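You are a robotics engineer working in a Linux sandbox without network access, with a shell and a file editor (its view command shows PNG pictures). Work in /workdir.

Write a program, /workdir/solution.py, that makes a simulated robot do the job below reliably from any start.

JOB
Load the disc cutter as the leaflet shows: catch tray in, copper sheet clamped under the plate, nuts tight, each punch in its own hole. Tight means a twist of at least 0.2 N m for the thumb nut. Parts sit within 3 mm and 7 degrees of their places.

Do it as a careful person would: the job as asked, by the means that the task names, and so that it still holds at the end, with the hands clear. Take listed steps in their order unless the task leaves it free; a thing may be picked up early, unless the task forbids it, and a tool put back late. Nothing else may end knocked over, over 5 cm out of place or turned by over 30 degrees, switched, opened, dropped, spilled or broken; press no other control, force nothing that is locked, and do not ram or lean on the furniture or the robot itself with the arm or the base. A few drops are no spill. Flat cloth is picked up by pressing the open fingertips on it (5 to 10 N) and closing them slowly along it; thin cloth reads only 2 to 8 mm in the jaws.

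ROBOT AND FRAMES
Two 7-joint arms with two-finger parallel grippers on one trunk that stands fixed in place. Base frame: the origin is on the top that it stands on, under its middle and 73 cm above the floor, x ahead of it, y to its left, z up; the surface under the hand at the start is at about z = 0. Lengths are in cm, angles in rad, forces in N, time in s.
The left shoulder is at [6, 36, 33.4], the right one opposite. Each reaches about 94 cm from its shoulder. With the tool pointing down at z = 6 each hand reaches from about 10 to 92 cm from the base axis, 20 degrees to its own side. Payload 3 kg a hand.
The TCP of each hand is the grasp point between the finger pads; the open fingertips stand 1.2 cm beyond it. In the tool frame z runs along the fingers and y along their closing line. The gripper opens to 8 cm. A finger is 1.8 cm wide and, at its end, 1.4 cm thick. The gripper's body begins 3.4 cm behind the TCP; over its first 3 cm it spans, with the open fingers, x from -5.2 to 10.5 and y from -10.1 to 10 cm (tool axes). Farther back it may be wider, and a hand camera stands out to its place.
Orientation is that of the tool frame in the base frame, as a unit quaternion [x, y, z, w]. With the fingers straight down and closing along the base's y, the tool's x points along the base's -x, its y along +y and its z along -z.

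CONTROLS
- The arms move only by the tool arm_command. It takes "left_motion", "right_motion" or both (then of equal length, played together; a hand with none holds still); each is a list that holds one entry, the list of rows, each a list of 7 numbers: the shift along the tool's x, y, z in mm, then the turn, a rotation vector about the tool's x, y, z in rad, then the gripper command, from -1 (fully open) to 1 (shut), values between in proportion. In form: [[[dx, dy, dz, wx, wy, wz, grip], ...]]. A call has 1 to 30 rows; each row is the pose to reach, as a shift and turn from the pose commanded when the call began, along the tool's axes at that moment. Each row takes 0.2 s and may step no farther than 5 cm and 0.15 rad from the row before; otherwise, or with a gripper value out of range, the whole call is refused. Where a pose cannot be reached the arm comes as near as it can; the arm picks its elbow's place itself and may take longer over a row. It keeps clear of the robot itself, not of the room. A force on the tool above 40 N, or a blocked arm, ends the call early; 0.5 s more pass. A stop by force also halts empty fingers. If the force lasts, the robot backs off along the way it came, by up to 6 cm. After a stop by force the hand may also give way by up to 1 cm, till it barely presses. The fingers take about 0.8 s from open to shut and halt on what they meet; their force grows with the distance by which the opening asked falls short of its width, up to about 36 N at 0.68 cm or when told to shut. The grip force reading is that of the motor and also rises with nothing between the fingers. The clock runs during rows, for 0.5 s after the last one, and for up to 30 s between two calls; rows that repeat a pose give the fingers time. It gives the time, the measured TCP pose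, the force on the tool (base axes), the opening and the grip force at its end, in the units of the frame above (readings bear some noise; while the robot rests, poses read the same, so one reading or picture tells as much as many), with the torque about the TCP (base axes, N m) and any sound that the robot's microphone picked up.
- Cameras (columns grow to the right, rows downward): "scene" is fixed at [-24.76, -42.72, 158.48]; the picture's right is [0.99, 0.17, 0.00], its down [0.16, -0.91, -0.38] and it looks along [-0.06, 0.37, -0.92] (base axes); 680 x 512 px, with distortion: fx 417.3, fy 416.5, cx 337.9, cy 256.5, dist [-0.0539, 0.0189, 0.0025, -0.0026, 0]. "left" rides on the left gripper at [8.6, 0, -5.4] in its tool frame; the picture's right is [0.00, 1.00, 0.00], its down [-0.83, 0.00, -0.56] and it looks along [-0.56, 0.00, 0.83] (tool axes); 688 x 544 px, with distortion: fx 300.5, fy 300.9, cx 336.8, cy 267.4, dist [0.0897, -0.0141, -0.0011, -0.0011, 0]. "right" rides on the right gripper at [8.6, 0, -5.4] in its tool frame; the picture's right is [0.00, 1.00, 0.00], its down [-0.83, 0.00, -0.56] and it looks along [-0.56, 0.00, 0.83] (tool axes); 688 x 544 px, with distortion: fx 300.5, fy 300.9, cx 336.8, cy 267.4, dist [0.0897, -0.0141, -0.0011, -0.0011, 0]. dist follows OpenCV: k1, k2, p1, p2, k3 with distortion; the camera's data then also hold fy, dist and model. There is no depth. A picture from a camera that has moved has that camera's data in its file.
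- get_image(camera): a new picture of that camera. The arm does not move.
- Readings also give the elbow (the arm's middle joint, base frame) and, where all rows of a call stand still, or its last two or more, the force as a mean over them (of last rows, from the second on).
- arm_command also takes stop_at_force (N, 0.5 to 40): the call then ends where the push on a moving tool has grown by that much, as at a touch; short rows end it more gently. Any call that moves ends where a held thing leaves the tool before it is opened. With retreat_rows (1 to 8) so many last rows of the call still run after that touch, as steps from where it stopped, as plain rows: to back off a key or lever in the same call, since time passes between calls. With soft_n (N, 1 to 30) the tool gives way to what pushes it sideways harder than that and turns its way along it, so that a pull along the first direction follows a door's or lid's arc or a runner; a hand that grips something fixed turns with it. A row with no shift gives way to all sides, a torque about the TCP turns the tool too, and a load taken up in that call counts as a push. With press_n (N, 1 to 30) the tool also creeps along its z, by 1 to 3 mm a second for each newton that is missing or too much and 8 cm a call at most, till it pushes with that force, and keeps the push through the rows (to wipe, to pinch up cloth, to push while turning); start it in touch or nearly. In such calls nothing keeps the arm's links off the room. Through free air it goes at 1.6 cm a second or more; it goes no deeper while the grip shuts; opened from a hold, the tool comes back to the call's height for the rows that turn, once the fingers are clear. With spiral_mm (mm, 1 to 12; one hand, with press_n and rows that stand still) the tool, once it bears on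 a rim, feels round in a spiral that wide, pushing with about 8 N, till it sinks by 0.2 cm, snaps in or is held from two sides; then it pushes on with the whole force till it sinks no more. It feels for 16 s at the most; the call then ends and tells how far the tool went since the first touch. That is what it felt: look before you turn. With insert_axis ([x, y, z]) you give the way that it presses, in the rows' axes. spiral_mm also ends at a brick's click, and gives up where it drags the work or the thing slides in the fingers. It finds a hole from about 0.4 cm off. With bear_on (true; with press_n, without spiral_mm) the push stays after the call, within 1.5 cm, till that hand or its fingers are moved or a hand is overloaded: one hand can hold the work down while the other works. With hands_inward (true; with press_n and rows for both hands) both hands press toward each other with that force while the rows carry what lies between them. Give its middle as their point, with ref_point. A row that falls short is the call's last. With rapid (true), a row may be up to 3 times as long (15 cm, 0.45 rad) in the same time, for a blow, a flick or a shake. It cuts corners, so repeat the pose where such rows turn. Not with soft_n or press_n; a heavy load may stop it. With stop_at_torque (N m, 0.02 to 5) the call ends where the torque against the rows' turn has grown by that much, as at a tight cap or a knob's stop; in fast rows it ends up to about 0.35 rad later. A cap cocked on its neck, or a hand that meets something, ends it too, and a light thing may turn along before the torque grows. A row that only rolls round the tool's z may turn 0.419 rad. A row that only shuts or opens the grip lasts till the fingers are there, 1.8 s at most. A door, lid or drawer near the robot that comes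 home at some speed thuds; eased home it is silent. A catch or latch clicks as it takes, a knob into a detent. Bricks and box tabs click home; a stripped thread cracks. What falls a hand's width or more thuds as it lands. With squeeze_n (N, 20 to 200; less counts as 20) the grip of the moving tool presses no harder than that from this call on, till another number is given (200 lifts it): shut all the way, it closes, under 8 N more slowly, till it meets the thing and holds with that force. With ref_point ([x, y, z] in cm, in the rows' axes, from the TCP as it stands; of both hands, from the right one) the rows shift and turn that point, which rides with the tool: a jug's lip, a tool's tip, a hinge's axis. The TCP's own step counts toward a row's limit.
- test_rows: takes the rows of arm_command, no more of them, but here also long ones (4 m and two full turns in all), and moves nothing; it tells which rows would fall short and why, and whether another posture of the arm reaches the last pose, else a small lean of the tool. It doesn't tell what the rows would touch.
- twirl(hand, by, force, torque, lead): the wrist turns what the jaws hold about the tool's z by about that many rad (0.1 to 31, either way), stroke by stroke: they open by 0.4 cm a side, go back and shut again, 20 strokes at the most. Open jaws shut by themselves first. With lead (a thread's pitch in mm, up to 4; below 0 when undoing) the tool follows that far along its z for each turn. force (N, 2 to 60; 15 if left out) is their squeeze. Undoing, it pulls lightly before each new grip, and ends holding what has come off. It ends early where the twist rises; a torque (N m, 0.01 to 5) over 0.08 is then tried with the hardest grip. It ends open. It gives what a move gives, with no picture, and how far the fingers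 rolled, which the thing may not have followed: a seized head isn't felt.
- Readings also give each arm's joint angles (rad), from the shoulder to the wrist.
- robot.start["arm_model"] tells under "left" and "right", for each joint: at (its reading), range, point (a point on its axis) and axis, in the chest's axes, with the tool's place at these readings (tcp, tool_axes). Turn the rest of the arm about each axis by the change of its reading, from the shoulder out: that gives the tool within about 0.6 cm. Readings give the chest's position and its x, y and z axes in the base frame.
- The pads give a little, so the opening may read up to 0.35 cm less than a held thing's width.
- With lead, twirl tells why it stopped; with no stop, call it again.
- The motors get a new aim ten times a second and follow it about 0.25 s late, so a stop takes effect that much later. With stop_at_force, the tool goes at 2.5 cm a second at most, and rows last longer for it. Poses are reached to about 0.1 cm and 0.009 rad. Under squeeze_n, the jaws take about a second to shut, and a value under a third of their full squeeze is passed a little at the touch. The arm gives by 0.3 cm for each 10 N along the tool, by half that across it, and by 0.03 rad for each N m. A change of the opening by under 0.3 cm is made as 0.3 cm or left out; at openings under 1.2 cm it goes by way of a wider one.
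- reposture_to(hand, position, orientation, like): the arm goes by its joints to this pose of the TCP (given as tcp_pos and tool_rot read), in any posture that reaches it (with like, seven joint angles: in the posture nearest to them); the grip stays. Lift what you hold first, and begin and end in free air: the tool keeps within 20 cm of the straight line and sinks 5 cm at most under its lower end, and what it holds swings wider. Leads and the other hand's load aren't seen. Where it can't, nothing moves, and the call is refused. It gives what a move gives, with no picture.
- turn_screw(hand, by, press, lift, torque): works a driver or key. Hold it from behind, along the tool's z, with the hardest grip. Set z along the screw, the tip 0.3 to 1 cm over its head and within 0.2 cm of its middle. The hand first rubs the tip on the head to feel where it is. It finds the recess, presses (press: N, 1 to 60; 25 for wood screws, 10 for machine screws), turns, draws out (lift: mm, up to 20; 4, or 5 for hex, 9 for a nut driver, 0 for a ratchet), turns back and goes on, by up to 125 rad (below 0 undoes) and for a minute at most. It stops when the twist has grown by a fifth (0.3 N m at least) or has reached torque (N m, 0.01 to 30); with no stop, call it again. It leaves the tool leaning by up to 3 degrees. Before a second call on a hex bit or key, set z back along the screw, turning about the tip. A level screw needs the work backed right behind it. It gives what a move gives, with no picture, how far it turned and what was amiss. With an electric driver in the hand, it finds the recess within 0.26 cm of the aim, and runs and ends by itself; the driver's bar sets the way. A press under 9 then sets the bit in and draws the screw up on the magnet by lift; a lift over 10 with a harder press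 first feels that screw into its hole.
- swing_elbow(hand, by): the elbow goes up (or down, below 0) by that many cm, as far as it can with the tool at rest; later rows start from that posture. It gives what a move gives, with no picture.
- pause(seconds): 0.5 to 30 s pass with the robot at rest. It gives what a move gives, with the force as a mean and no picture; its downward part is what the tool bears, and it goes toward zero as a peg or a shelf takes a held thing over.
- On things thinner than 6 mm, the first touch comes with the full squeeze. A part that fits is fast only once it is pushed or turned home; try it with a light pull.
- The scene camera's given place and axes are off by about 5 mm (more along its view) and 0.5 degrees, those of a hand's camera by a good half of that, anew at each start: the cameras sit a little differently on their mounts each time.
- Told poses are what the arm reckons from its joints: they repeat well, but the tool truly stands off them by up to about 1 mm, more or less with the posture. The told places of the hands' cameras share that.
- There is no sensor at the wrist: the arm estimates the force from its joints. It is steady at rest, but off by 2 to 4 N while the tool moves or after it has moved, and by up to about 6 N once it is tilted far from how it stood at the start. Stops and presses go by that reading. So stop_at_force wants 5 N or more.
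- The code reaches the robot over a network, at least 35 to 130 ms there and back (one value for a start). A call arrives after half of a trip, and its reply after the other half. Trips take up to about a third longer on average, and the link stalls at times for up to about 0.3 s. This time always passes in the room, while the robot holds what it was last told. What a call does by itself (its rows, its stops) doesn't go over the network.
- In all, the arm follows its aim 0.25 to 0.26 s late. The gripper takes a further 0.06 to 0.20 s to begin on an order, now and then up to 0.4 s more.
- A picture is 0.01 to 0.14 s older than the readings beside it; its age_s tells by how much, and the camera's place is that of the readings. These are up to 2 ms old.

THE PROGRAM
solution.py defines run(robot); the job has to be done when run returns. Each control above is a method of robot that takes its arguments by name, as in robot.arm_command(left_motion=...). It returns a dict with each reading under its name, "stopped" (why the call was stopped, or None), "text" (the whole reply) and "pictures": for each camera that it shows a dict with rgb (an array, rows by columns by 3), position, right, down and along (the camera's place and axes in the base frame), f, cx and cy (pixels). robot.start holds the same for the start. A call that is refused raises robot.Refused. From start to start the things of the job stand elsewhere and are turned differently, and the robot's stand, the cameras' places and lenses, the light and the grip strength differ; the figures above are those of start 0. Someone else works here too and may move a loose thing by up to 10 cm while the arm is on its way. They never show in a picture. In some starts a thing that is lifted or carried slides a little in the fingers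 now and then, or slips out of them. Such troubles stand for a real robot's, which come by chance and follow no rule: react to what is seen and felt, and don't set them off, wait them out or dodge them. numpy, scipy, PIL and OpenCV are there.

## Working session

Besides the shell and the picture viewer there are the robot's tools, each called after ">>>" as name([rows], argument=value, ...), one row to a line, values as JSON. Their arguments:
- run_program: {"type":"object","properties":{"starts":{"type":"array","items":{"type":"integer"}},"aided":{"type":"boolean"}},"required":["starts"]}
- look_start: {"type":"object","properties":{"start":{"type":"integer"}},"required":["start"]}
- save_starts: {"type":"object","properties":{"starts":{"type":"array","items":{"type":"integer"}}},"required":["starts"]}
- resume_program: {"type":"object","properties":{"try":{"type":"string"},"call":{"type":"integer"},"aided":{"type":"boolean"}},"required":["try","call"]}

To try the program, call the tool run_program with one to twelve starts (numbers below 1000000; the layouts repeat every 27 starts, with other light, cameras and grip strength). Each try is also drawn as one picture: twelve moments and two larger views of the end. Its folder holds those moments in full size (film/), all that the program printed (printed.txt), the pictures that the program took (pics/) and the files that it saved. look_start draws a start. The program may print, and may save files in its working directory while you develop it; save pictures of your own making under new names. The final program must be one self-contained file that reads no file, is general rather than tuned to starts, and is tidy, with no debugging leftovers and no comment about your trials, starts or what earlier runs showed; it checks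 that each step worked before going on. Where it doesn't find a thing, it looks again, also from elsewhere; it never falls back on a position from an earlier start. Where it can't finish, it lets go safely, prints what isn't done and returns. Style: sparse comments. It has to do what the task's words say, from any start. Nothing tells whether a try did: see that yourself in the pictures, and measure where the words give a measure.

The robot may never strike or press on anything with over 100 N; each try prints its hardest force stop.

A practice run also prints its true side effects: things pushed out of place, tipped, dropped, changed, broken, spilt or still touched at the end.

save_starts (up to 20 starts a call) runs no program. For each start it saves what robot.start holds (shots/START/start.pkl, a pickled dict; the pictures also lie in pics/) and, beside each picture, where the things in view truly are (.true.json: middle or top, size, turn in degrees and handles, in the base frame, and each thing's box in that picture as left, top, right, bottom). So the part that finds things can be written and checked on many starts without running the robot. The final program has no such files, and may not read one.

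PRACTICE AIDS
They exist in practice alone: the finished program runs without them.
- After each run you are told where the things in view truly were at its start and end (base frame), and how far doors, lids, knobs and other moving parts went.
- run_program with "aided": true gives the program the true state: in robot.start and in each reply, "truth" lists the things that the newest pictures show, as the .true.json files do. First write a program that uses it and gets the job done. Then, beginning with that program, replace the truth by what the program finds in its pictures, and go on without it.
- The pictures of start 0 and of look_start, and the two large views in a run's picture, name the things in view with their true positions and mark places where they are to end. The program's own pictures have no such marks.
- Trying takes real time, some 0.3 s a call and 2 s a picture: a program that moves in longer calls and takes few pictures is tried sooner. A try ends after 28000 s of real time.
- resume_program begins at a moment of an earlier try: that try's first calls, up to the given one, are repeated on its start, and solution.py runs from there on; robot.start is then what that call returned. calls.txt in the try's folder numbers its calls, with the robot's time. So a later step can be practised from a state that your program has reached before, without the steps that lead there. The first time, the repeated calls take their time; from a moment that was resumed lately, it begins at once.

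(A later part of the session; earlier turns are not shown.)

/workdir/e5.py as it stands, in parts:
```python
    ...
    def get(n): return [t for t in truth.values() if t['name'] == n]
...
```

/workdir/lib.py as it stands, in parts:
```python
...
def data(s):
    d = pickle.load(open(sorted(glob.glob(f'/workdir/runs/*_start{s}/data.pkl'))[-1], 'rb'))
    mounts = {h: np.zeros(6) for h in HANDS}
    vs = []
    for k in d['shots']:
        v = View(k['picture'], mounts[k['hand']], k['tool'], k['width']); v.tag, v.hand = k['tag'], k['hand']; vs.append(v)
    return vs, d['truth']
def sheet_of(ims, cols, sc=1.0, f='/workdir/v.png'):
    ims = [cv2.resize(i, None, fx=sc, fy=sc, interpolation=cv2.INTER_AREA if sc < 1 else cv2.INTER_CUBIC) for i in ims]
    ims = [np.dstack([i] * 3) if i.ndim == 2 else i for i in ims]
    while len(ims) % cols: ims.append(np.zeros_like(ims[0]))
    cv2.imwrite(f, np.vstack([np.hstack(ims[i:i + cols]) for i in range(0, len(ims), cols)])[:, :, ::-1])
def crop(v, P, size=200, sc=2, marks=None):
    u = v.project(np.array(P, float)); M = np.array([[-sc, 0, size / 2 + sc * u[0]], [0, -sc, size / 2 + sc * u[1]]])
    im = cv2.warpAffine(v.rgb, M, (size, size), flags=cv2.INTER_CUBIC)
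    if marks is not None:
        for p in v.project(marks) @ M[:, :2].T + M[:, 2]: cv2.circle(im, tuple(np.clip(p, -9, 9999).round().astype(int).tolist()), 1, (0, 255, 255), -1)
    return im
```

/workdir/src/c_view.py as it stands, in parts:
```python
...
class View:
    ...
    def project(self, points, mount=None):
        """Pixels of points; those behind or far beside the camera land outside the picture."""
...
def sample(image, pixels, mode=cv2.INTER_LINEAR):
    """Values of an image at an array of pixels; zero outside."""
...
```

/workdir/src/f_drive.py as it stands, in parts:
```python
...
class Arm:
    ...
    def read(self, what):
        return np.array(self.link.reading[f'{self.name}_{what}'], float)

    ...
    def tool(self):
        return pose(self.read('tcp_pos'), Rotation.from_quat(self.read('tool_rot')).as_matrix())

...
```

View /workdir/v.png

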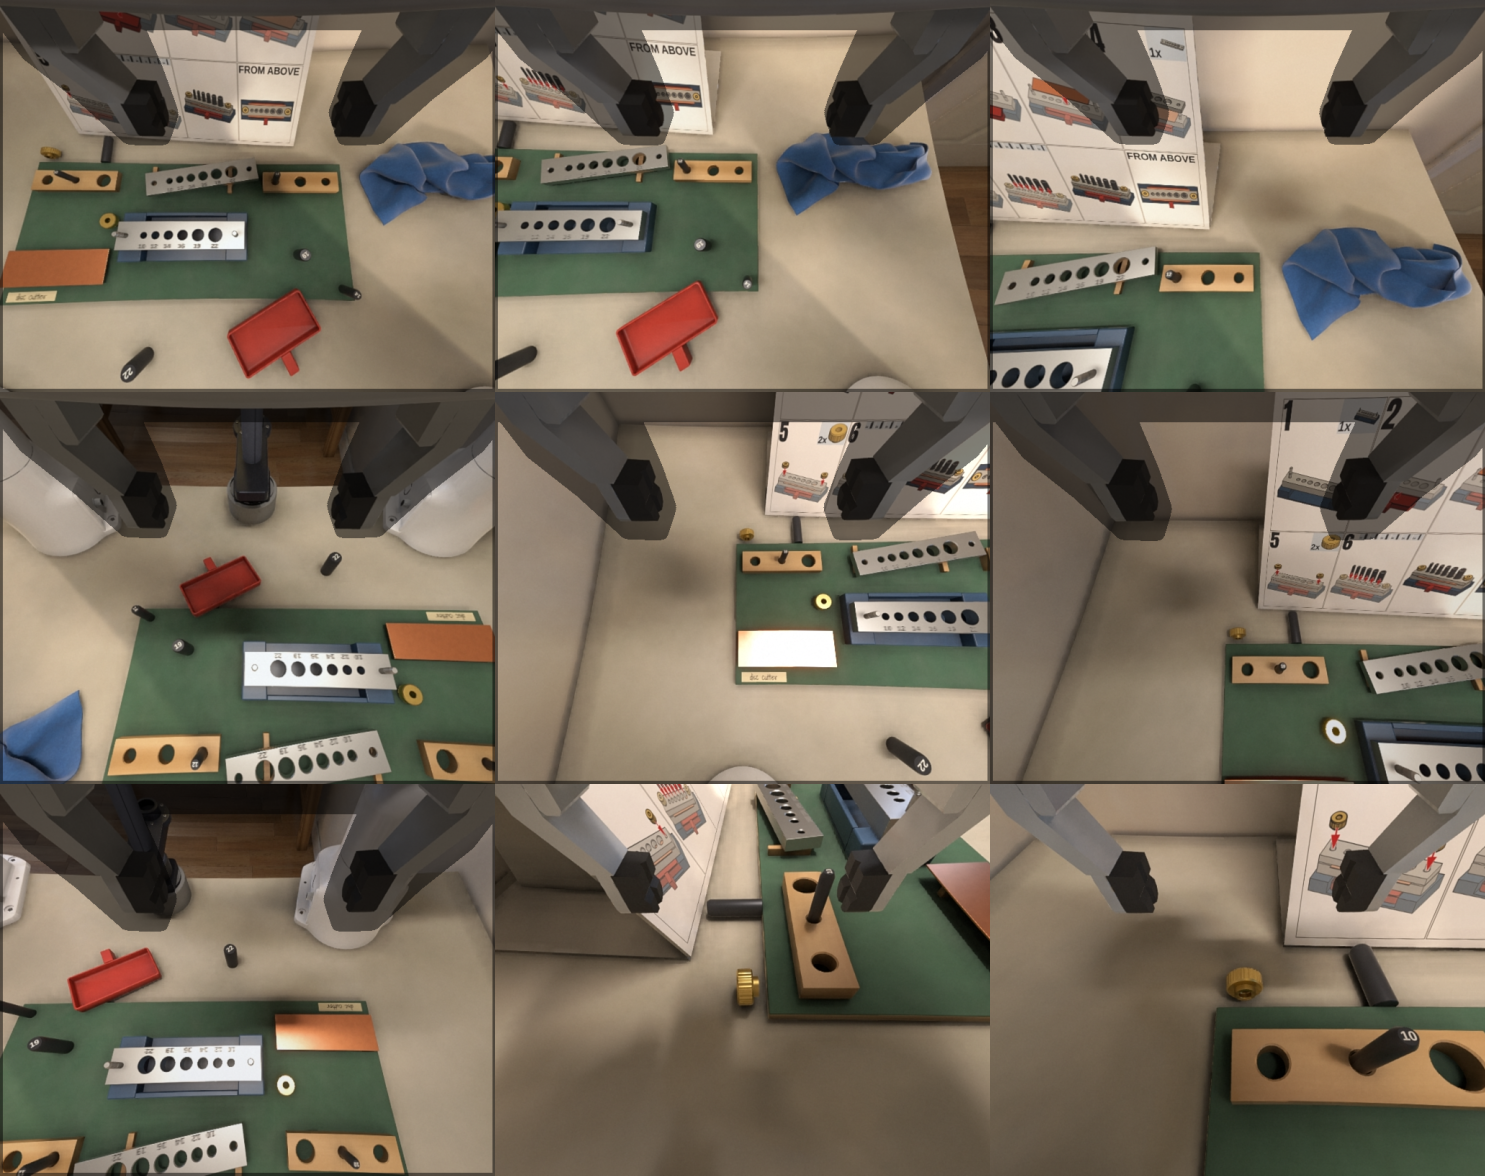

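>>> run_program(starts=[0,10,7,26,21,11,4,25,29,44], aided=true)

```text
start 0: the program ran to its end; ended at 67 s after 64 calls; force stops 0; side effects: none; picture: runs/009_start0/film.png
truly, at the start (base frame, cm): catch tray middle [22.2, -18.0, 1.8], turned -165.0 degrees; copper sheet middle [24.0, 24.1, 2.2], turned -90.0 degrees; guide plate middle [16.0, 3.1, 1.1], turned -94.0 degrees; ten millimetre punch middle [38.6, 24.1, 3.5], turned -90.0 degrees; fourteen millimetre punch middle [39.5, 3.5, 3.5], turned -20.0 degrees; sixteen millimetre punch middle [44.2, 10.2, 2.6], turned 72.0 degrees; nineteen millimetre punch middle [42.2, -18.2, 3.5], turned -152.0 degrees; twenty-two millimetre punch middle [36.2, 40.9, 2.6], turned -88.0 degrees; thumb nut middle [11.8, 18.3, 0.8], turned -135.0 degrees; thumb nut middle [33.9, 31.9, 1.7], turned -133.0 degrees; leaflet middle [57.0, 5.2, 13.3], turned -89.0 degrees; green work board middle [30.6, 4.1, 1.2], turned -90.0 degrees; disc cutter base middle [28.6, 4.1, 4.5], turned -90.0 degrees; blue cloth middle [40.1, -41.9, 1.6], its own corners [[44.8, -51.9, 0.5], [39.6, -42.2, 0.1], [31.0, -30.8, 0.1], [46.8, -43.8, 0.1]], 26% lying open
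truly, at the end (base frame, cm): catch tray middle [22.2, -18.0, 1.8], turned -165.0 degrees; copper sheet middle [24.0, 24.1, 2.2], turned -90.0 degrees; guide plate middle [16.0, 3.1, 1.1], turned -94.0 degrees; ten millimetre punch middle [38.6, 24.1, 3.5], turned -90.0 degrees; sixteen millimetre punch middle [44.2, 10.2, 2.6], turned 72.0 degrees; nineteen millimetre punch middle [42.2, -18.2, 3.5], turned -152.0 degrees; twenty-two millimetre punch middle [36.2, 40.9, 2.6], turned -88.0 degrees; thumb nut middle [11.8, 18.3, 0.8], turned -135.0 degrees; thumb nut middle [33.9, 31.9, 1.7], turned -133.0 degrees; disc cutter base middle [28.6, 4.1, 4.5], turned -90.0 degrees; green work board middle [30.6, 4.1, 1.2], turned -90.0 degrees; leaflet middle [57.0, 5.2, 13.3], turned -89.0 degrees
no way right None
no way left survey
no way left survey
no way left survey
no way left die
no way left die
no way left die
no way left catch tray
no way left sixteen millimetre punch
14 pictures 67.4

start 10: the program ran to its end; ended at 93 s after 76 calls; force stops 0; side effects: none; picture: runs/009_start10/film.png
truly, at the start (base frame, cm): catch tray middle [19.7, 6.7, 1.5], turned 21.0 degrees; copper sheet middle [29.0, 24.1, 2.2], turned -90.0 degrees; guide plate middle [44.1, 4.1, 2.3], turned -90.0 degrees; ten millimetre punch middle [43.6, 24.1, 3.5], turned -90.0 degrees; twelve millimetre punch middle [43.6, -11.3, 3.5], turned -90.0 degrees; sixteen millimetre punch middle [20.9, 19.2, 2.6], turned -137.0 degrees; nineteen millimetre punch middle [18.1, -12.4, 2.6], turned -49.0 degrees; twenty-two millimetre punch middle [13.6, 19.7, 2.6], turned -10.0 degrees; thumb nut middle [22.8, 25.8, 1.1], turned 17.0 degrees; thumb nut middle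 [38.5, 36.8, 0.8], turned -133.0 degrees; leaflet middle [60.8, 4.4, 13.3], turned -94.0 degrees; green work board middle [35.6, 4.1, 1.2], turned -90.0 degrees; disc cutter base middle [33.6, 4.1, 4.5], turned -90.0 degrees; blue cloth middle [45.1, -41.8, 1.6], its own corners [[49.8, -51.9, 0.5], [44.6, -42.2, 0.1], [36.0, -30.8, 0.1], [51.8, -43.8, 0.1]], 26% lying open
truly, at the end (base frame, cm): catch tray middle [19.7, 6.7, 1.5], turned 21.0 degrees; copper sheet middle [29.0, 24.1, 2.2], turned -90.0 degrees; guide plate middle [44.1, 4.1, 2.3], turned -90.0 degrees; twelve millimetre punch middle [43.6, -11.3, 3.5], turned -90.0 degrees; fourteen millimetre punch middle [35.5, -19.9, 3.5], turned 63.0 degrees; sixteen millimetre punch middle [20.9, 19.2, 2.6], turned -137.0 degrees; nineteen millimetre punch middle [18.1, -12.4, 2.6], turned -49.0 degrees; twenty-two millimetre punch middle [13.6, 19.7, 2.6], turned -10.0 degrees; thumb nut middle [22.8, 25.8, 1.1], turned 17.0 degrees; blue cloth middle [45.1, -41.8, 1.6], its own corners [[49.8, -51.9, 0.5], [44.6, -42.2, 0.1], [36.0, -30.8, 0.1], [51.8, -43.8, 0.1]], 26% lying open
23 pictures 93.0

start 7: the program ran to its end; ended at 86 s after 70 calls; force stops 0; side effects: none; picture: runs/009_start7/film.png
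truly, at the start (base frame, cm): catch tray middle [27.2, -7.4, 1.8], turned -180.0 degrees; copper sheet middle [29.0, 34.1, 2.2], turned -90.0 degrees; guide plate middle [44.1, 14.1, 2.3], turned -90.0 degrees; ten millimetre punch middle [43.6, 34.1, 3.5], turned -90.0 degrees; twelve millimetre punch middle [43.6, -1.3, 3.5], turned -90.0 degrees; fourteen millimetre punch middle [20.7, 2.3, 0.7], turned 90.0 degrees; sixteen millimetre punch middle [19.5, 30.6, 2.6], turned -13.0 degrees; twenty-two millimetre punch middle [25.6, 15.7, 3.5], turned 125.0 degrees; thumb nut middle [48.6, 40.3, 0.9], turned -80.0 degrees; thumb nut middle [18.9, 20.6, 0.8], turned -98.0 degrees; leaflet middle [61.3, 13.5, 13.3], turned -88.0 degrees; disc cutter base middle [33.6, 14.1, 4.5], turned -90.0 degrees; green work board middle [35.6, 14.1, 1.2], turned -90.0 degrees
truly, at the end (base frame, cm): catch tray middle [27.2, -7.4, 1.8], turned -180.0 degrees; copper sheet middle [29.0, 34.1, 2.2], turned -90.0 degrees; guide plate middle [44.1, 14.1, 2.3], turned -90.0 degrees; ten millimetre punch middle [43.6, 34.1, 3.5], turned -90.0 degrees; twelve millimetre punch middle [43.6, -1.3, 3.5], turned -90.0 degrees; fourteen millimetre punch middle [20.7, 2.3, 0.7], turned 90.0 degrees; sixteen millimetre punch middle [19.5, 30.6, 2.6], turned -13.0 degrees; nineteen millimetre punch middle [39.4, -10.7, 3.5], turned -51.0 degrees; twenty-two millimetre punch middle [25.6, 15.7, 3.5], turned 125.0 degrees; thumb nut middle [48.6, 40.3, 0.9], turned -80.0 degrees; thumb nut middle [18.9, 20.6, 0.8], turned -98.0 degrees; blue cloth middle [45.1, -31.8, 1.6], its own corners [[49.8, -41.9, 0.5], [44.6, -32.2, 0.1], [36.0, -20.8, 0.1], [51.8, -33.8, 0.1]], 26% lying open
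no way left None
21 pictures 85.8

start 26: the program ran to its end; ended at 93 s after 73 calls; force stops 0; side effects: none; picture: runs/009_start26/film.png
truly, at the start (base frame, cm): catch tray middle [28.4, -19.0, 1.8], turned -73.0 degrees; copper sheet middle [24.0, 24.1, 2.2], turned -90.0 degrees; guide plate middle [39.1, 4.1, 2.3], turned -90.0 degrees; ten millimetre punch middle [38.6, 24.1, 3.5], turned -90.0 degrees; twelve millimetre punch middle [38.6, -11.3, 3.5], turned -90.0 degrees; fourteen millimetre punch middle [16.3, 3.5, 1.1], turned 0.0 degrees; sixteen millimetre punch middle [36.4, 38.0, 2.6], turned 73.0 degrees; twenty-two millimetre punch middle [25.3, 40.2, 2.6], turned -15.0 degrees; thumb nut middle [9.1, 16.8, 0.8], turned -116.0 degrees; leaflet middle [56.4, 5.6, 13.3], turned -87.0 degrees
truly, at the end (base frame, cm): catch tray middle [28.4, -19.0, 1.8], turned -73.0 degrees; copper sheet middle [24.0, 24.1, 2.2], turned -90.0 degrees; guide plate middle [39.1, 4.1, 2.3], turned -90.0 degrees; ten millimetre punch middle [38.6, 24.1, 3.5], turned -90.0 degrees; twelve millimetre punch middle [38.6, -11.3, 3.5], turned -90.0 degrees; fourteen millimetre punch middle [16.3, 3.5, 1.1], turned 0.0 degrees; sixteen millimetre punch middle [36.4, 38.0, 2.6], turned 73.0 degrees; nineteen millimetre punch middle [46.1, -22.9, 2.6], turned 154.0 degrees; twenty-two millimetre punch middle [25.3, 40.2, 2.6], turned -15.0 degrees; thumb nut middle [20.7, 9.8, 1.7], turned -10.0 degrees; thumb nut middle [9.1, 16.8, 0.8], turned -116.0 degrees; blue cloth middle [40.1, -41.8, 1.6], its own corners [[44.8, -51.9, 0.5], [39.6, -42.2, 0.1], [31.0, -30.8, 0.1], [46.8, -43.8, 0.1]], 26% lying open
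21 pictures 92.7

start 21: the program ran to its end; ended at 87 s after 72 calls; force stops 0; side effects: none; picture: runs/009_start21/film.png
truly, at the start (base frame, cm): catch tray middle [31.0, -16.5, 1.8], turned 2.0 degrees; copper sheet middle [29.0, 29.1, 2.2], turned -90.0 degrees; guide plate middle [44.1, 9.1, 2.3], turned -90.0 degrees; twelve millimetre punch middle [43.6, -6.3, 3.5], turned -90.0 degrees; fourteen millimetre punch middle [24.4, 2.6, 3.5], turned 167.0 degrees; nineteen millimetre punch middle [50.7, -13.3, 0.9], turned 93.0 degrees; twenty-two millimetre punch middle [19.9, -2.4, 1.1], turned 91.0 degrees; thumb nut middle [45.0, 42.6, 0.8], turned 61.0 degrees; leaflet middle [62.3, 13.3, 13.3], turned -90.0 degrees; blue cloth middle [45.1, -36.8, 1.6], its own corners [[49.8, -46.9, 0.5], [44.6, -37.2, 0.1], [36.0, -25.8, 0.1], [51.8, -38.8, 0.1]], 26% lying open; disc cutter base middle [33.6, 9.1, 4.5], turned -90.0 degrees; green work board middle [35.6, 9.1, 1.2], turned -90.0 degrees
truly, at the end (base frame, cm): catch tray middle [31.0, -16.5, 1.8], turned 2.0 degrees; copper sheet middle [29.0, 29.1, 2.2], turned -90.0 degrees; guide plate middle [44.1, 9.1, 2.3], turned -90.0 degrees; ten millimetre punch middle [43.6, 29.1, 3.5], turned -90.0 degrees; twelve millimetre punch middle [43.6, -6.3, 3.5], turned -90.0 degrees; fourteen millimetre punch middle [24.4, 2.6, 3.5], turned 167.0 degrees; nineteen millimetre punch middle [50.7, -13.3, 0.9], turned 93.0 degrees; twenty-two millimetre punch middle [19.9, -2.4, 1.1], turned 91.0 degrees; thumb nut middle [45.0, 42.6, 0.8], turned 61.0 degrees; blue cloth middle [45.1, -36.8, 1.6], its own corners [[49.8, -46.9, 0.5], [44.6, -37.2, 0.1], [36.0, -25.8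, 0.1], [51.8, -38.8, 0.1]], 26% lying open
22 pictures 87.0

start 11: the program ran to its end; ended at 79 s after 68 calls; force stops 0; side effects: none; picture: runs/009_start11/film.png
truly, at the start (base frame, cm): catch tray middle [24.0, -10.3, 1.8], turned -164.0 degrees; copper sheet middle [29.0, 29.1, 2.2], turned -90.0 degrees; guide plate middle [41.8, 11.0, 2.1], turned 89.0 degrees; ten millimetre punch middle [43.6, 29.1, 3.5], turned -90.0 degrees; twelve millimetre punch middle [43.6, -6.3, 3.5], turned -90.0 degrees; fourteen millimetre punch middle [37.5, -4.5, 3.5], turned 163.0 degrees; sixteen millimetre punch middle [49.3, 21.9, 2.6], turned -87.0 degrees; nineteen millimetre punch middle [38.6, -8.9, 3.5], turned 10.0 degrees; twenty-two millimetre punch middle [18.2, 19.8, 2.6], turned -64.0 degrees; thumb nut middle [53.5, 35.8, 0.8], turned -173.0 degrees; leaflet middle [62.4, 8.1, 13.3], turned -87.0 degrees; disc cutter base middle [33.6, 9.1, 4.5], turned -90.0 degrees; green work board middle [35.6, 9.1, 1.2], turned -90.0 degrees
truly, at the end (base frame, cm): catch tray middle [24.0, -10.3, 1.8], turned -164.0 degrees; copper sheet middle [29.0, 29.1, 2.2], turned -90.0 degrees; guide plate middle [41.8, 11.0, 2.1], turned 89.0 degrees; ten millimetre punch middle [43.6, 29.1, 3.5], turned -90.0 degrees; twelve millimetre punch middle [43.6, -6.3, 3.5], turned -90.0 degrees; fourteen millimetre punch middle [37.5, -4.5, 3.5], turned 163.0 degrees; sixteen millimetre punch middle [49.3, 21.9, 2.6], turned -87.0 degrees; nineteen millimetre punch middle [38.6, -8.9, 3.5], turned 10.0 degrees; twenty-two millimetre punch middle [18.2, 19.8, 2.6], turned -64.0 degrees; thumb nut middle [53.5, 35.8, 0.8], turned -173.0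 degrees; blue cloth middle [45.1, -36.8, 1.6], its own corners [[49.8, -46.9, 0.5], [44.6, -37.2, 0.1], [36.0, -25.8, 0.1], [51.8, -38.8, 0.1]], 26% lying open
no way right thumb nut
21 pictures 78.8

start 4: the program ran to its end; ended at 74 s after 64 calls; force stops 0; side effects: none; picture: runs/009_start4/film.png
truly, at the start (base frame, cm): catch tray middle [29.0, -15.5, 1.8], turned -18.0 degrees; copper sheet middle [24.0, 24.1, 2.2], turned -90.0 degrees; guide plate middle [39.1, 4.1, 2.3], turned -90.0 degrees; ten millimetre punch middle [38.6, 24.1, 3.5], turned -90.0 degrees; sixteen millimetre punch middle [45.2, 24.9, 0.8], turned 90.0 degrees; nineteen millimetre punch middle [19.4, -4.7, 3.5], turned -152.0 degrees; twenty-two millimetre punch middle [45.6, 29.2, 1.1], turned 97.0 degrees; thumb nut middle [45.3, 35.8, 0.8], turned -84.0 degrees; leaflet middle [57.6, 7.1, 13.3], turned -92.0 degrees; disc cutter base middle [28.6, 4.1, 4.5], turned -90.0 degrees; green work board middle [30.6, 4.1, 1.2], turned -90.0 degrees
truly, at the end (base frame, cm): catch tray middle [29.0, -15.5, 1.8], turned -18.0 degrees; copper sheet middle [24.0, 24.1, 2.2], turned -90.0 degrees; guide plate middle [39.1, 4.1, 2.3], turned -90.0 degrees; twelve millimetre punch middle [38.6, -11.3, 3.5], turned -90.0 degrees; fourteen millimetre punch middle [18.1, -31.0, 2.6], turned -107.0 degrees; sixteen millimetre punch middle [45.2, 24.9, 0.8], turned 90.0 degrees; nineteen millimetre punch middle [19.4, -4.7, 3.5], turned -152.0 degrees; twenty-two millimetre punch middle [45.6, 29.2, 1.1], turned 97.0 degrees; blue cloth middle [40.1, -41.9, 1.6], its own corners [[44.8, -51.9, 0.5], [39.6, -42.2, 0.1], [31.0, -30.8, 0.1], [46.8, -43.8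, 0.1]], 26% lying open
19 pictures 74.0

start 25: the program ran to its end; ended at 106 s after 87 calls; force stops 0; side effects: none; picture: runs/009_start25/film.png
truly, at the start (base frame, cm): catch tray middle [22.2, -9.8, 1.7], turned -23.0 degrees; copper sheet middle [29.0, 29.1, 2.2], turned -90.0 degrees; guide plate middle [44.1, 9.1, 2.3], turned -90.0 degrees; ten millimetre punch middle [43.6, 29.1, 3.5], turned -90.0 degrees; twelve millimetre punch middle [43.6, -6.3, 3.5], turned -90.0 degrees; fourteen millimetre punch middle [46.1, -11.8, 3.5], turned 44.0 degrees; sixteen millimetre punch middle [16.1, 11.6, 2.6], turned 173.0 degrees; nineteen millimetre punch middle [31.5, -22.9, 2.6], turned 170.0 degrees; twenty-two millimetre punch middle [21.0, 5.4, 1.1], turned 85.0 degrees; thumb nut middle [22.9, 23.5, 1.2], turned 83.0 degrees; thumb nut middle [32.5, 41.9, 0.8], turned 51.0 degrees; leaflet middle [61.2, 10.7, 13.3], turned -86.0 degrees; disc cutter base middle [33.6, 9.1, 4.5], turned -90.0 degrees; green work board middle [35.6, 9.1, 1.2], turned -90.0 degrees; blue cloth middle [45.1, -36.9, 1.6], its own corners [[49.8, -46.9, 0.5], [44.6, -37.2, 0.1], [36.0, -25.8, 0.1], [51.8, -38.8, 0.1]], 26% lying open
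truly, at the end (base frame, cm): catch tray middle [22.2, -9.8, 1.7], turned -23.0 degrees; copper sheet middle [29.0, 29.1, 2.2], turned -90.0 degrees; guide plate middle [44.1, 9.1, 2.3], turned -90.0 degrees; ten millimetre punch middle [43.6, 29.1, 3.5], turned -90.0 degrees; twelve millimetre punch middle [43.6, -6.3, 3.5], turned -90.0 degrees; fourteen millimetre punch middle [46.1, -11.8, 3.5], turned 44.0 degrees; sixteen millimetre punch middle [16.1, 11.6, 2.6], turned 173.0 degrees; nineteen millimetre punch middle [31.5, -22.9, 2.6], turned 170.0 degrees; twenty-two millimetre punch middle [21.0, 5.4, 1.1], turned 85.0 degrees; thumb nut middle [22.9, 23.5, 1.2], turned 83.0 degrees; thumb nut middle [32.5, 41.9, 0.8], turned 51.0 degrees; blue cloth middle [45.1, -36.9, 1.6], its own corners [[49.8, -46.9, 0.5], [44.6, -37.2, 0.1], [36.0, -25.8, 0.1], [51.8, -38.8, 0.1]], 26% lying open
26 pictures 106.1

start 29: the program ran to its end; ended at 84 s after 74 calls; force stops 0; side effects: none; picture: runs/009_start29/film.png
truly, at the start (base frame, cm): catch tray middle [23.6, -19.2, 1.8], turned -33.0 degrees; copper sheet middle [29.0, 29.1, 2.2], turned -90.0 degrees; guide plate middle [44.0, 7.5, 2.3], turned 97.0 degrees; ten millimetre punch middle [43.6, 29.1, 3.5], turned -90.0 degrees; twelve millimetre punch middle [43.6, -6.3, 3.5], turned -90.0 degrees; sixteen millimetre punch middle [38.9, 26.4, 3.5], turned -138.0 degrees; twenty-two millimetre punch middle [59.7, 31.8, 2.6], turned -50.0 degrees; thumb nut middle [53.0, 39.0, 0.8], turned 87.0 degrees; thumb nut middle [26.2, 5.8, 1.7], turned 160.0 degrees; leaflet middle [60.2, 7.5, 13.3], turned -92.0 degrees; disc cutter base middle [33.6, 9.1, 4.5], turned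 -90.0 degrees; green work board middle [35.6, 9.1, 1.2], turned -90.0 degrees; blue cloth middle [45.1, -36.8, 1.6], its own corners [[49.8, -46.9, 0.5], [44.6, -37.2, 0.1], [36.0, -25.8, 0.1], [51.8, -38.8, 0.1]], 26% lying open
truly, at the end (base frame, cm): catch tray middle [23.6, -19.2, 1.8], turned -33.0 degrees; copper sheet middle [29.0, 29.1, 2.2], turned -90.0 degrees; guide plate middle [44.0, 7.5, 2.3], turned 97.0 degrees; ten millimetre punch middle [43.6, 29.1, 3.5], turned -90.0 degrees; twelve millimetre punch middle [43.6, -6.3, 3.5], turned -90.0 degrees; fourteen millimetre punch middle [40.9, -14.8, 3.5], turned -109.0 degrees; sixteen millimetre punch middle [38.9, 26.4, 3.5], turned -138.0 degrees; nineteen millimetre punch middle [36.4, -12.8, 3.5], turned -61.0 degrees; twenty-two millimetre punch middle [59.7, 31.8, 2.6], turned -50.0 degrees; thumb nut middle [53.0, 39.0, 0.8], turned 87.0 degrees; thumb nut middle [26.2, 5.8, 1.7], turned 160.0 degrees; blue cloth middle [45.1, -36.8, 1.6], its own corners [[49.8, -46.9, 0.5], [44.6, -37.2, 0.1], [36.0, -25.8, 0.1], [51.8, -38.8, 0.1]], 26% lying open
22 pictures 84.5

start 44: the program ran to its end; ended at 92 s after 87 calls; force stops 0; side effects: none; picture: runs/009_start44/film.png
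truly, at the start (base frame, cm): catch tray middle [31.3, -15.8, 1.8], turned 8.0 degrees; guide plate middle [44.1, 9.1, 2.3], turned -90.0 degrees; ten millimetre punch middle [43.6, 29.1, 3.5], turned -90.0 degrees; twelve millimetre punch middle [43.6, -6.3, 3.5], turned -90.0 degrees; fourteen millimetre punch middle [24.4, -3.4, 3.5], turned 179.0 degrees; sixteen millimetre punch middle [51.8, 36.6, 2.6], turned 163.0 degrees; nineteen millimetre punch middle [37.4, -6.9, 3.5], turned 105.0 degrees; twenty-two millimetre punch middle [50.2, -9.5, 1.1], turned 90.0 degrees; thumb nut middle [9.3, 17.9, 0.8], turned -165.0 degrees; thumb nut middle [47.3, 39.9, 0.8], turned -41.0 degrees; leaflet middle [63.1, 5.6, 13.3], turned -90.0 degrees; disc cutter base middle [33.6, 9.1, 4.5], turned -90.0 degrees; green work board middle [35.6, 9.1, 1.2], turned -90.0 degrees
truly, at the end (base frame, cm): catch tray middle [31.3, -15.8, 1.8], turned 8.0 degrees; guide plate middle [44.1, 9.1, 2.3], turned -90.0 degrees; ten millimetre punch middle [43.6, 29.1, 3.5], turned -90.0 degrees; twelve millimetre punch middle [43.6, -6.3, 3.5], turned -90.0 degrees; fourteen millimetre punch middle [24.4, -3.4, 3.5], turned 179.0 degrees; sixteen millimetre punch middle [51.8, 36.6, 2.6], turned 163.0 degrees; nineteen millimetre punch middle [37.4, -6.9, 3.5], turned 105.0 degrees; twenty-two millimetre punch middle [50.2, -9.5, 1.1], turned 90.0 degrees; thumb nut middle [9.3, 17.9, 0.8], turned -165.0 degrees; thumb nut middle [47.3, 39.9, 0.8], turned -41.0 degrees; blue cloth middle [45.1, -36.8, 1.6], its own corners [[49.8, -46.9, 0.5], [44.6, -37.2, 0.1], [36.0, -25.8, 0.1], [51.8, -38.8, 0.1]], 26% lying open
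22 pictures 91.5
```

```bash
cd /workdir
python3 - <<'E'
exec(open('lib.py').read())
ims=[]
for s in (5,10,7,25,26,1,4,21):
    vs,tr=data(s)
    for t in tr:
        if t.get('tilt',0)>15 and ('nut' in t['name'] or 'punch' in t['name']):
            c=[v for v in vs if v.tag==t['name'] and np.linalg.norm(v.tool[:3,3]-t['centre'])<12]
            for v in c[:2]: ims.append(crop(v,t['centre'],240,3 if 'nut' in t['name'] else 1.7))
sheet_of(ims[:24],6)
E
```

```text
(no output)
```

View /workdir/v.png

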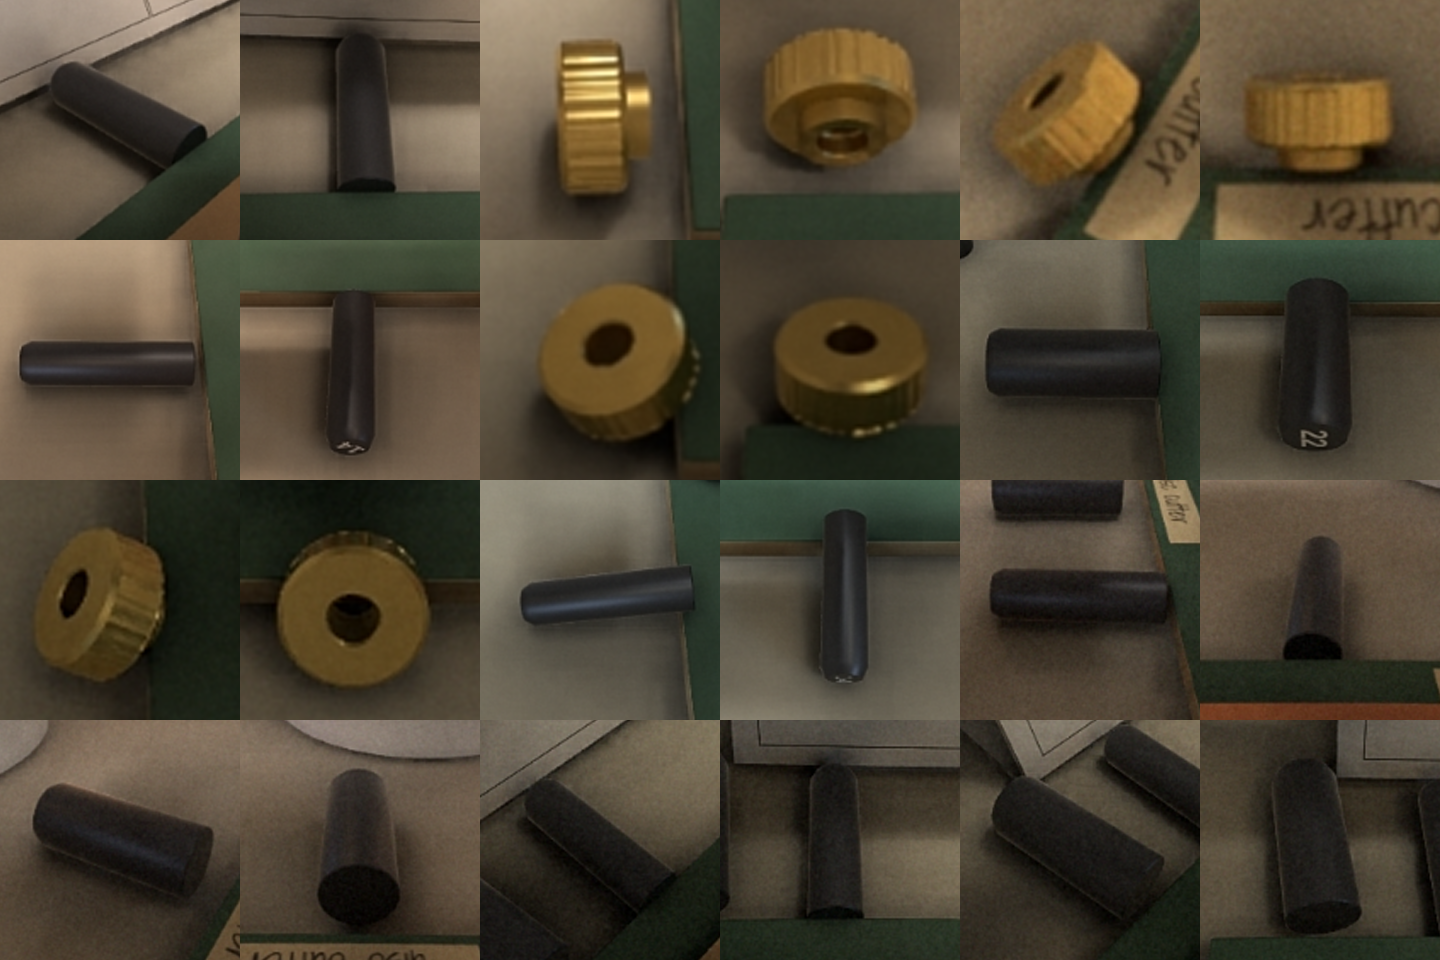

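```bash
cd /workdir; cat > s1.py <<'E'
exec(open('lib.py').read())
import collections
S=collections.defaultdict(list)
for s in (5,1,0,10,7,26,21,11,4,25,29,44):
    vs,tr=data(s)
    C=np.array([t for t in tr if 'base' in t['name']][0]['centre'])*[1,1,0]
    for v in vs:
        if v.tag!='survey': continue
        L=np.log(cv2.GaussianBlur(v.rgb.astype(np.float32),(0,0),1.2)+4)
        F=np.dstack([L.mean(2),L[...,0]-L[...,1],L[...,2]-L[...,1]])
        def get(P):
            u=v.project(np.array(P,float).reshape(-1,3)); ok=sample(v.free,u,0)>0; return sample(F,u)[ok]
        g=np.stack(np.meshgrid(np.arange(-24,30,2.),np.arange(-40,46,2.),[0]),-1).reshape(-1,3)
        tab=g[((g[:,0]<-12)|(abs(g[:,1])>30))&(abs(g[:,1]+C[1])<45)]; t0=np.median(get(tab+C),0)
        S['table_abs'].append(t0[None]); 
        S['table'].append(get(tab+C)-t0)
        b=g[(g[:,0]>-9)&(g[:,0]<7)&(abs(g[:,1])<27)&(g[:,1]<-13)]+[0,0,.9]; S['board'].append(get(b+C)-t0)
        S['rack'].append(get(C+[[x,y,2.3] for x in(8.8,11.3) for y in(15,18,22.5,-18,-23)])-t0)
        S['label'].append(get(C+[[-9.4,y,.9] for y in(21,23,25,26.5)])-t0)
        S['foot'].append(get(C+[[-3.3,y,3.2] for y in(8,9,-8,-9)])-t0)
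        S['die'].append(get(C+[[1.6,y,5.1] for y in(8,4,0,-8)])-t0)
        for t in tr:
            n=t['name'];c=np.array(t['centre'])
            if 'punch' in n and t['size'][0]>1.1: S['punch'].append(get([c,c+[0,0,.3],c-[0,0,.3]])-t0)
            if 'nut' in n and t['tilt']<5: S['nut'].append(get(c+[[.85,0,.75],[-.85,0,.75],[0,.85,.75],[0,-.85,.75]])-t0)
            if 'tray' in n: S['tray'].append(get(c+[[1,0,0],[0,1,0],[0,0,0]])-t0)
            if 'sheet' in n: S['sheet'].append(get(c+[[0,5,0],[0,-5,0],[0,0,0]])-t0)
            if 'plate' in n and t['yaw']==-90: S['plate'].append(get(c+[[1.6,5,.6],[1.6,-8,.6],[1.6,0,.6]])-t0)
            if 'cloth' in n: S['cloth'].append(get(c+[[1,2,.6],[0,-3,.6],[0,0,.6]])-t0)
            if 'leaflet' in n: S['leaf'].append(get(c*[1,1,0]+[[-8.2,y,3] for y in(-15,-5,5,15)])-t0)
np.set_printoptions(linewidth=200,precision=2,suppress=True)
for k,a in S.items():
    a=np.concatenate(a);print('%-9s'%k,len(a),*[np.percentile(a[:,i],[2,10,50,90,98]) for i in range(3)])
E
python3 s1.py
```

```text
table_abs 81 [nan nan nan nan nan] [nan nan nan nan nan] [nan nan nan nan nan]
table     14864 [-0.94 -0.37  0.    0.17  0.28] [-0.46 -0.03  0.    0.02  0.31] [-0.06 -0.03  0.    0.08  0.51]
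board     3032 [-1.26 -0.89 -0.6  -0.35 -0.14] [-0.34 -0.33 -0.3   0.79  0.95] [-0.14 -0.11 -0.09  0.    0.06]
rack      533 [nan nan nan nan nan] [nan nan nan nan nan] [nan nan nan nan nan]
label     181 [-0.58 -0.35 -0.01  0.21  0.28] [-0.11 -0.09  0.01  0.04  0.05] [-0.15 -0.13 -0.1  -0.08 -0.06]
foot      223 [-0.73 -0.62 -0.41 -0.13 -0.04] [-0.31 -0.29 -0.2  -0.12 -0.11] [0.2  0.22 0.28 0.34 0.36]
die       289 [nan nan nan nan nan] [nan nan nan nan nan] [nan nan nan nan nan]
tray      152 [-0.97 -0.71 -0.47 -0.26  0.1 ] [0.55 0.59 0.81 0.93 0.95] [-0.09 -0.06 -0.01  0.06  0.07]
sheet     137 [-0.44 -0.4  -0.28  0.53  0.66] [-0.11 -0.09  0.43  0.46  0.47] [-0.35 -0.34 -0.3   0.14  0.18]
punch     737 [-1.76 -1.56 -1.23 -0.71  0.2 ] [-0.16 -0.1  -0.03  0.08  0.13] [-0.15 -0.08  0.06  0.14  0.19]
leaf      161 [nan nan nan nan nan] [nan nan nan nan nan] [nan nan nan nan nan]
cloth     102 [-1.05 -0.91 -0.57 -0.32 -0.13] [-0.5  -0.49 -0.4  -0.27 -0.25] [0.39 0.4  0.47 0.51 0.53]
nut       267 [-0.74 -0.5  -0.26  0.19  0.64] [-0.1  -0.02  0.12  0.16  0.18] [-0.59 -0.52 -0.45 -0.17  0.13]
plate     128 [nan nan nan nan nan] [nan nan nan nan nan] [nan nan nan nan nan]
numpy/_core/fromnumeric.py:3860: RuntimeWarning: Mean of empty slice.
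  return _methods._mean(a, axis=axis, dtype=dtype,
numpy/_core/_methods.py:136: RuntimeWarning: invalid value encountered in divide
  ret = um.true_divide(
```

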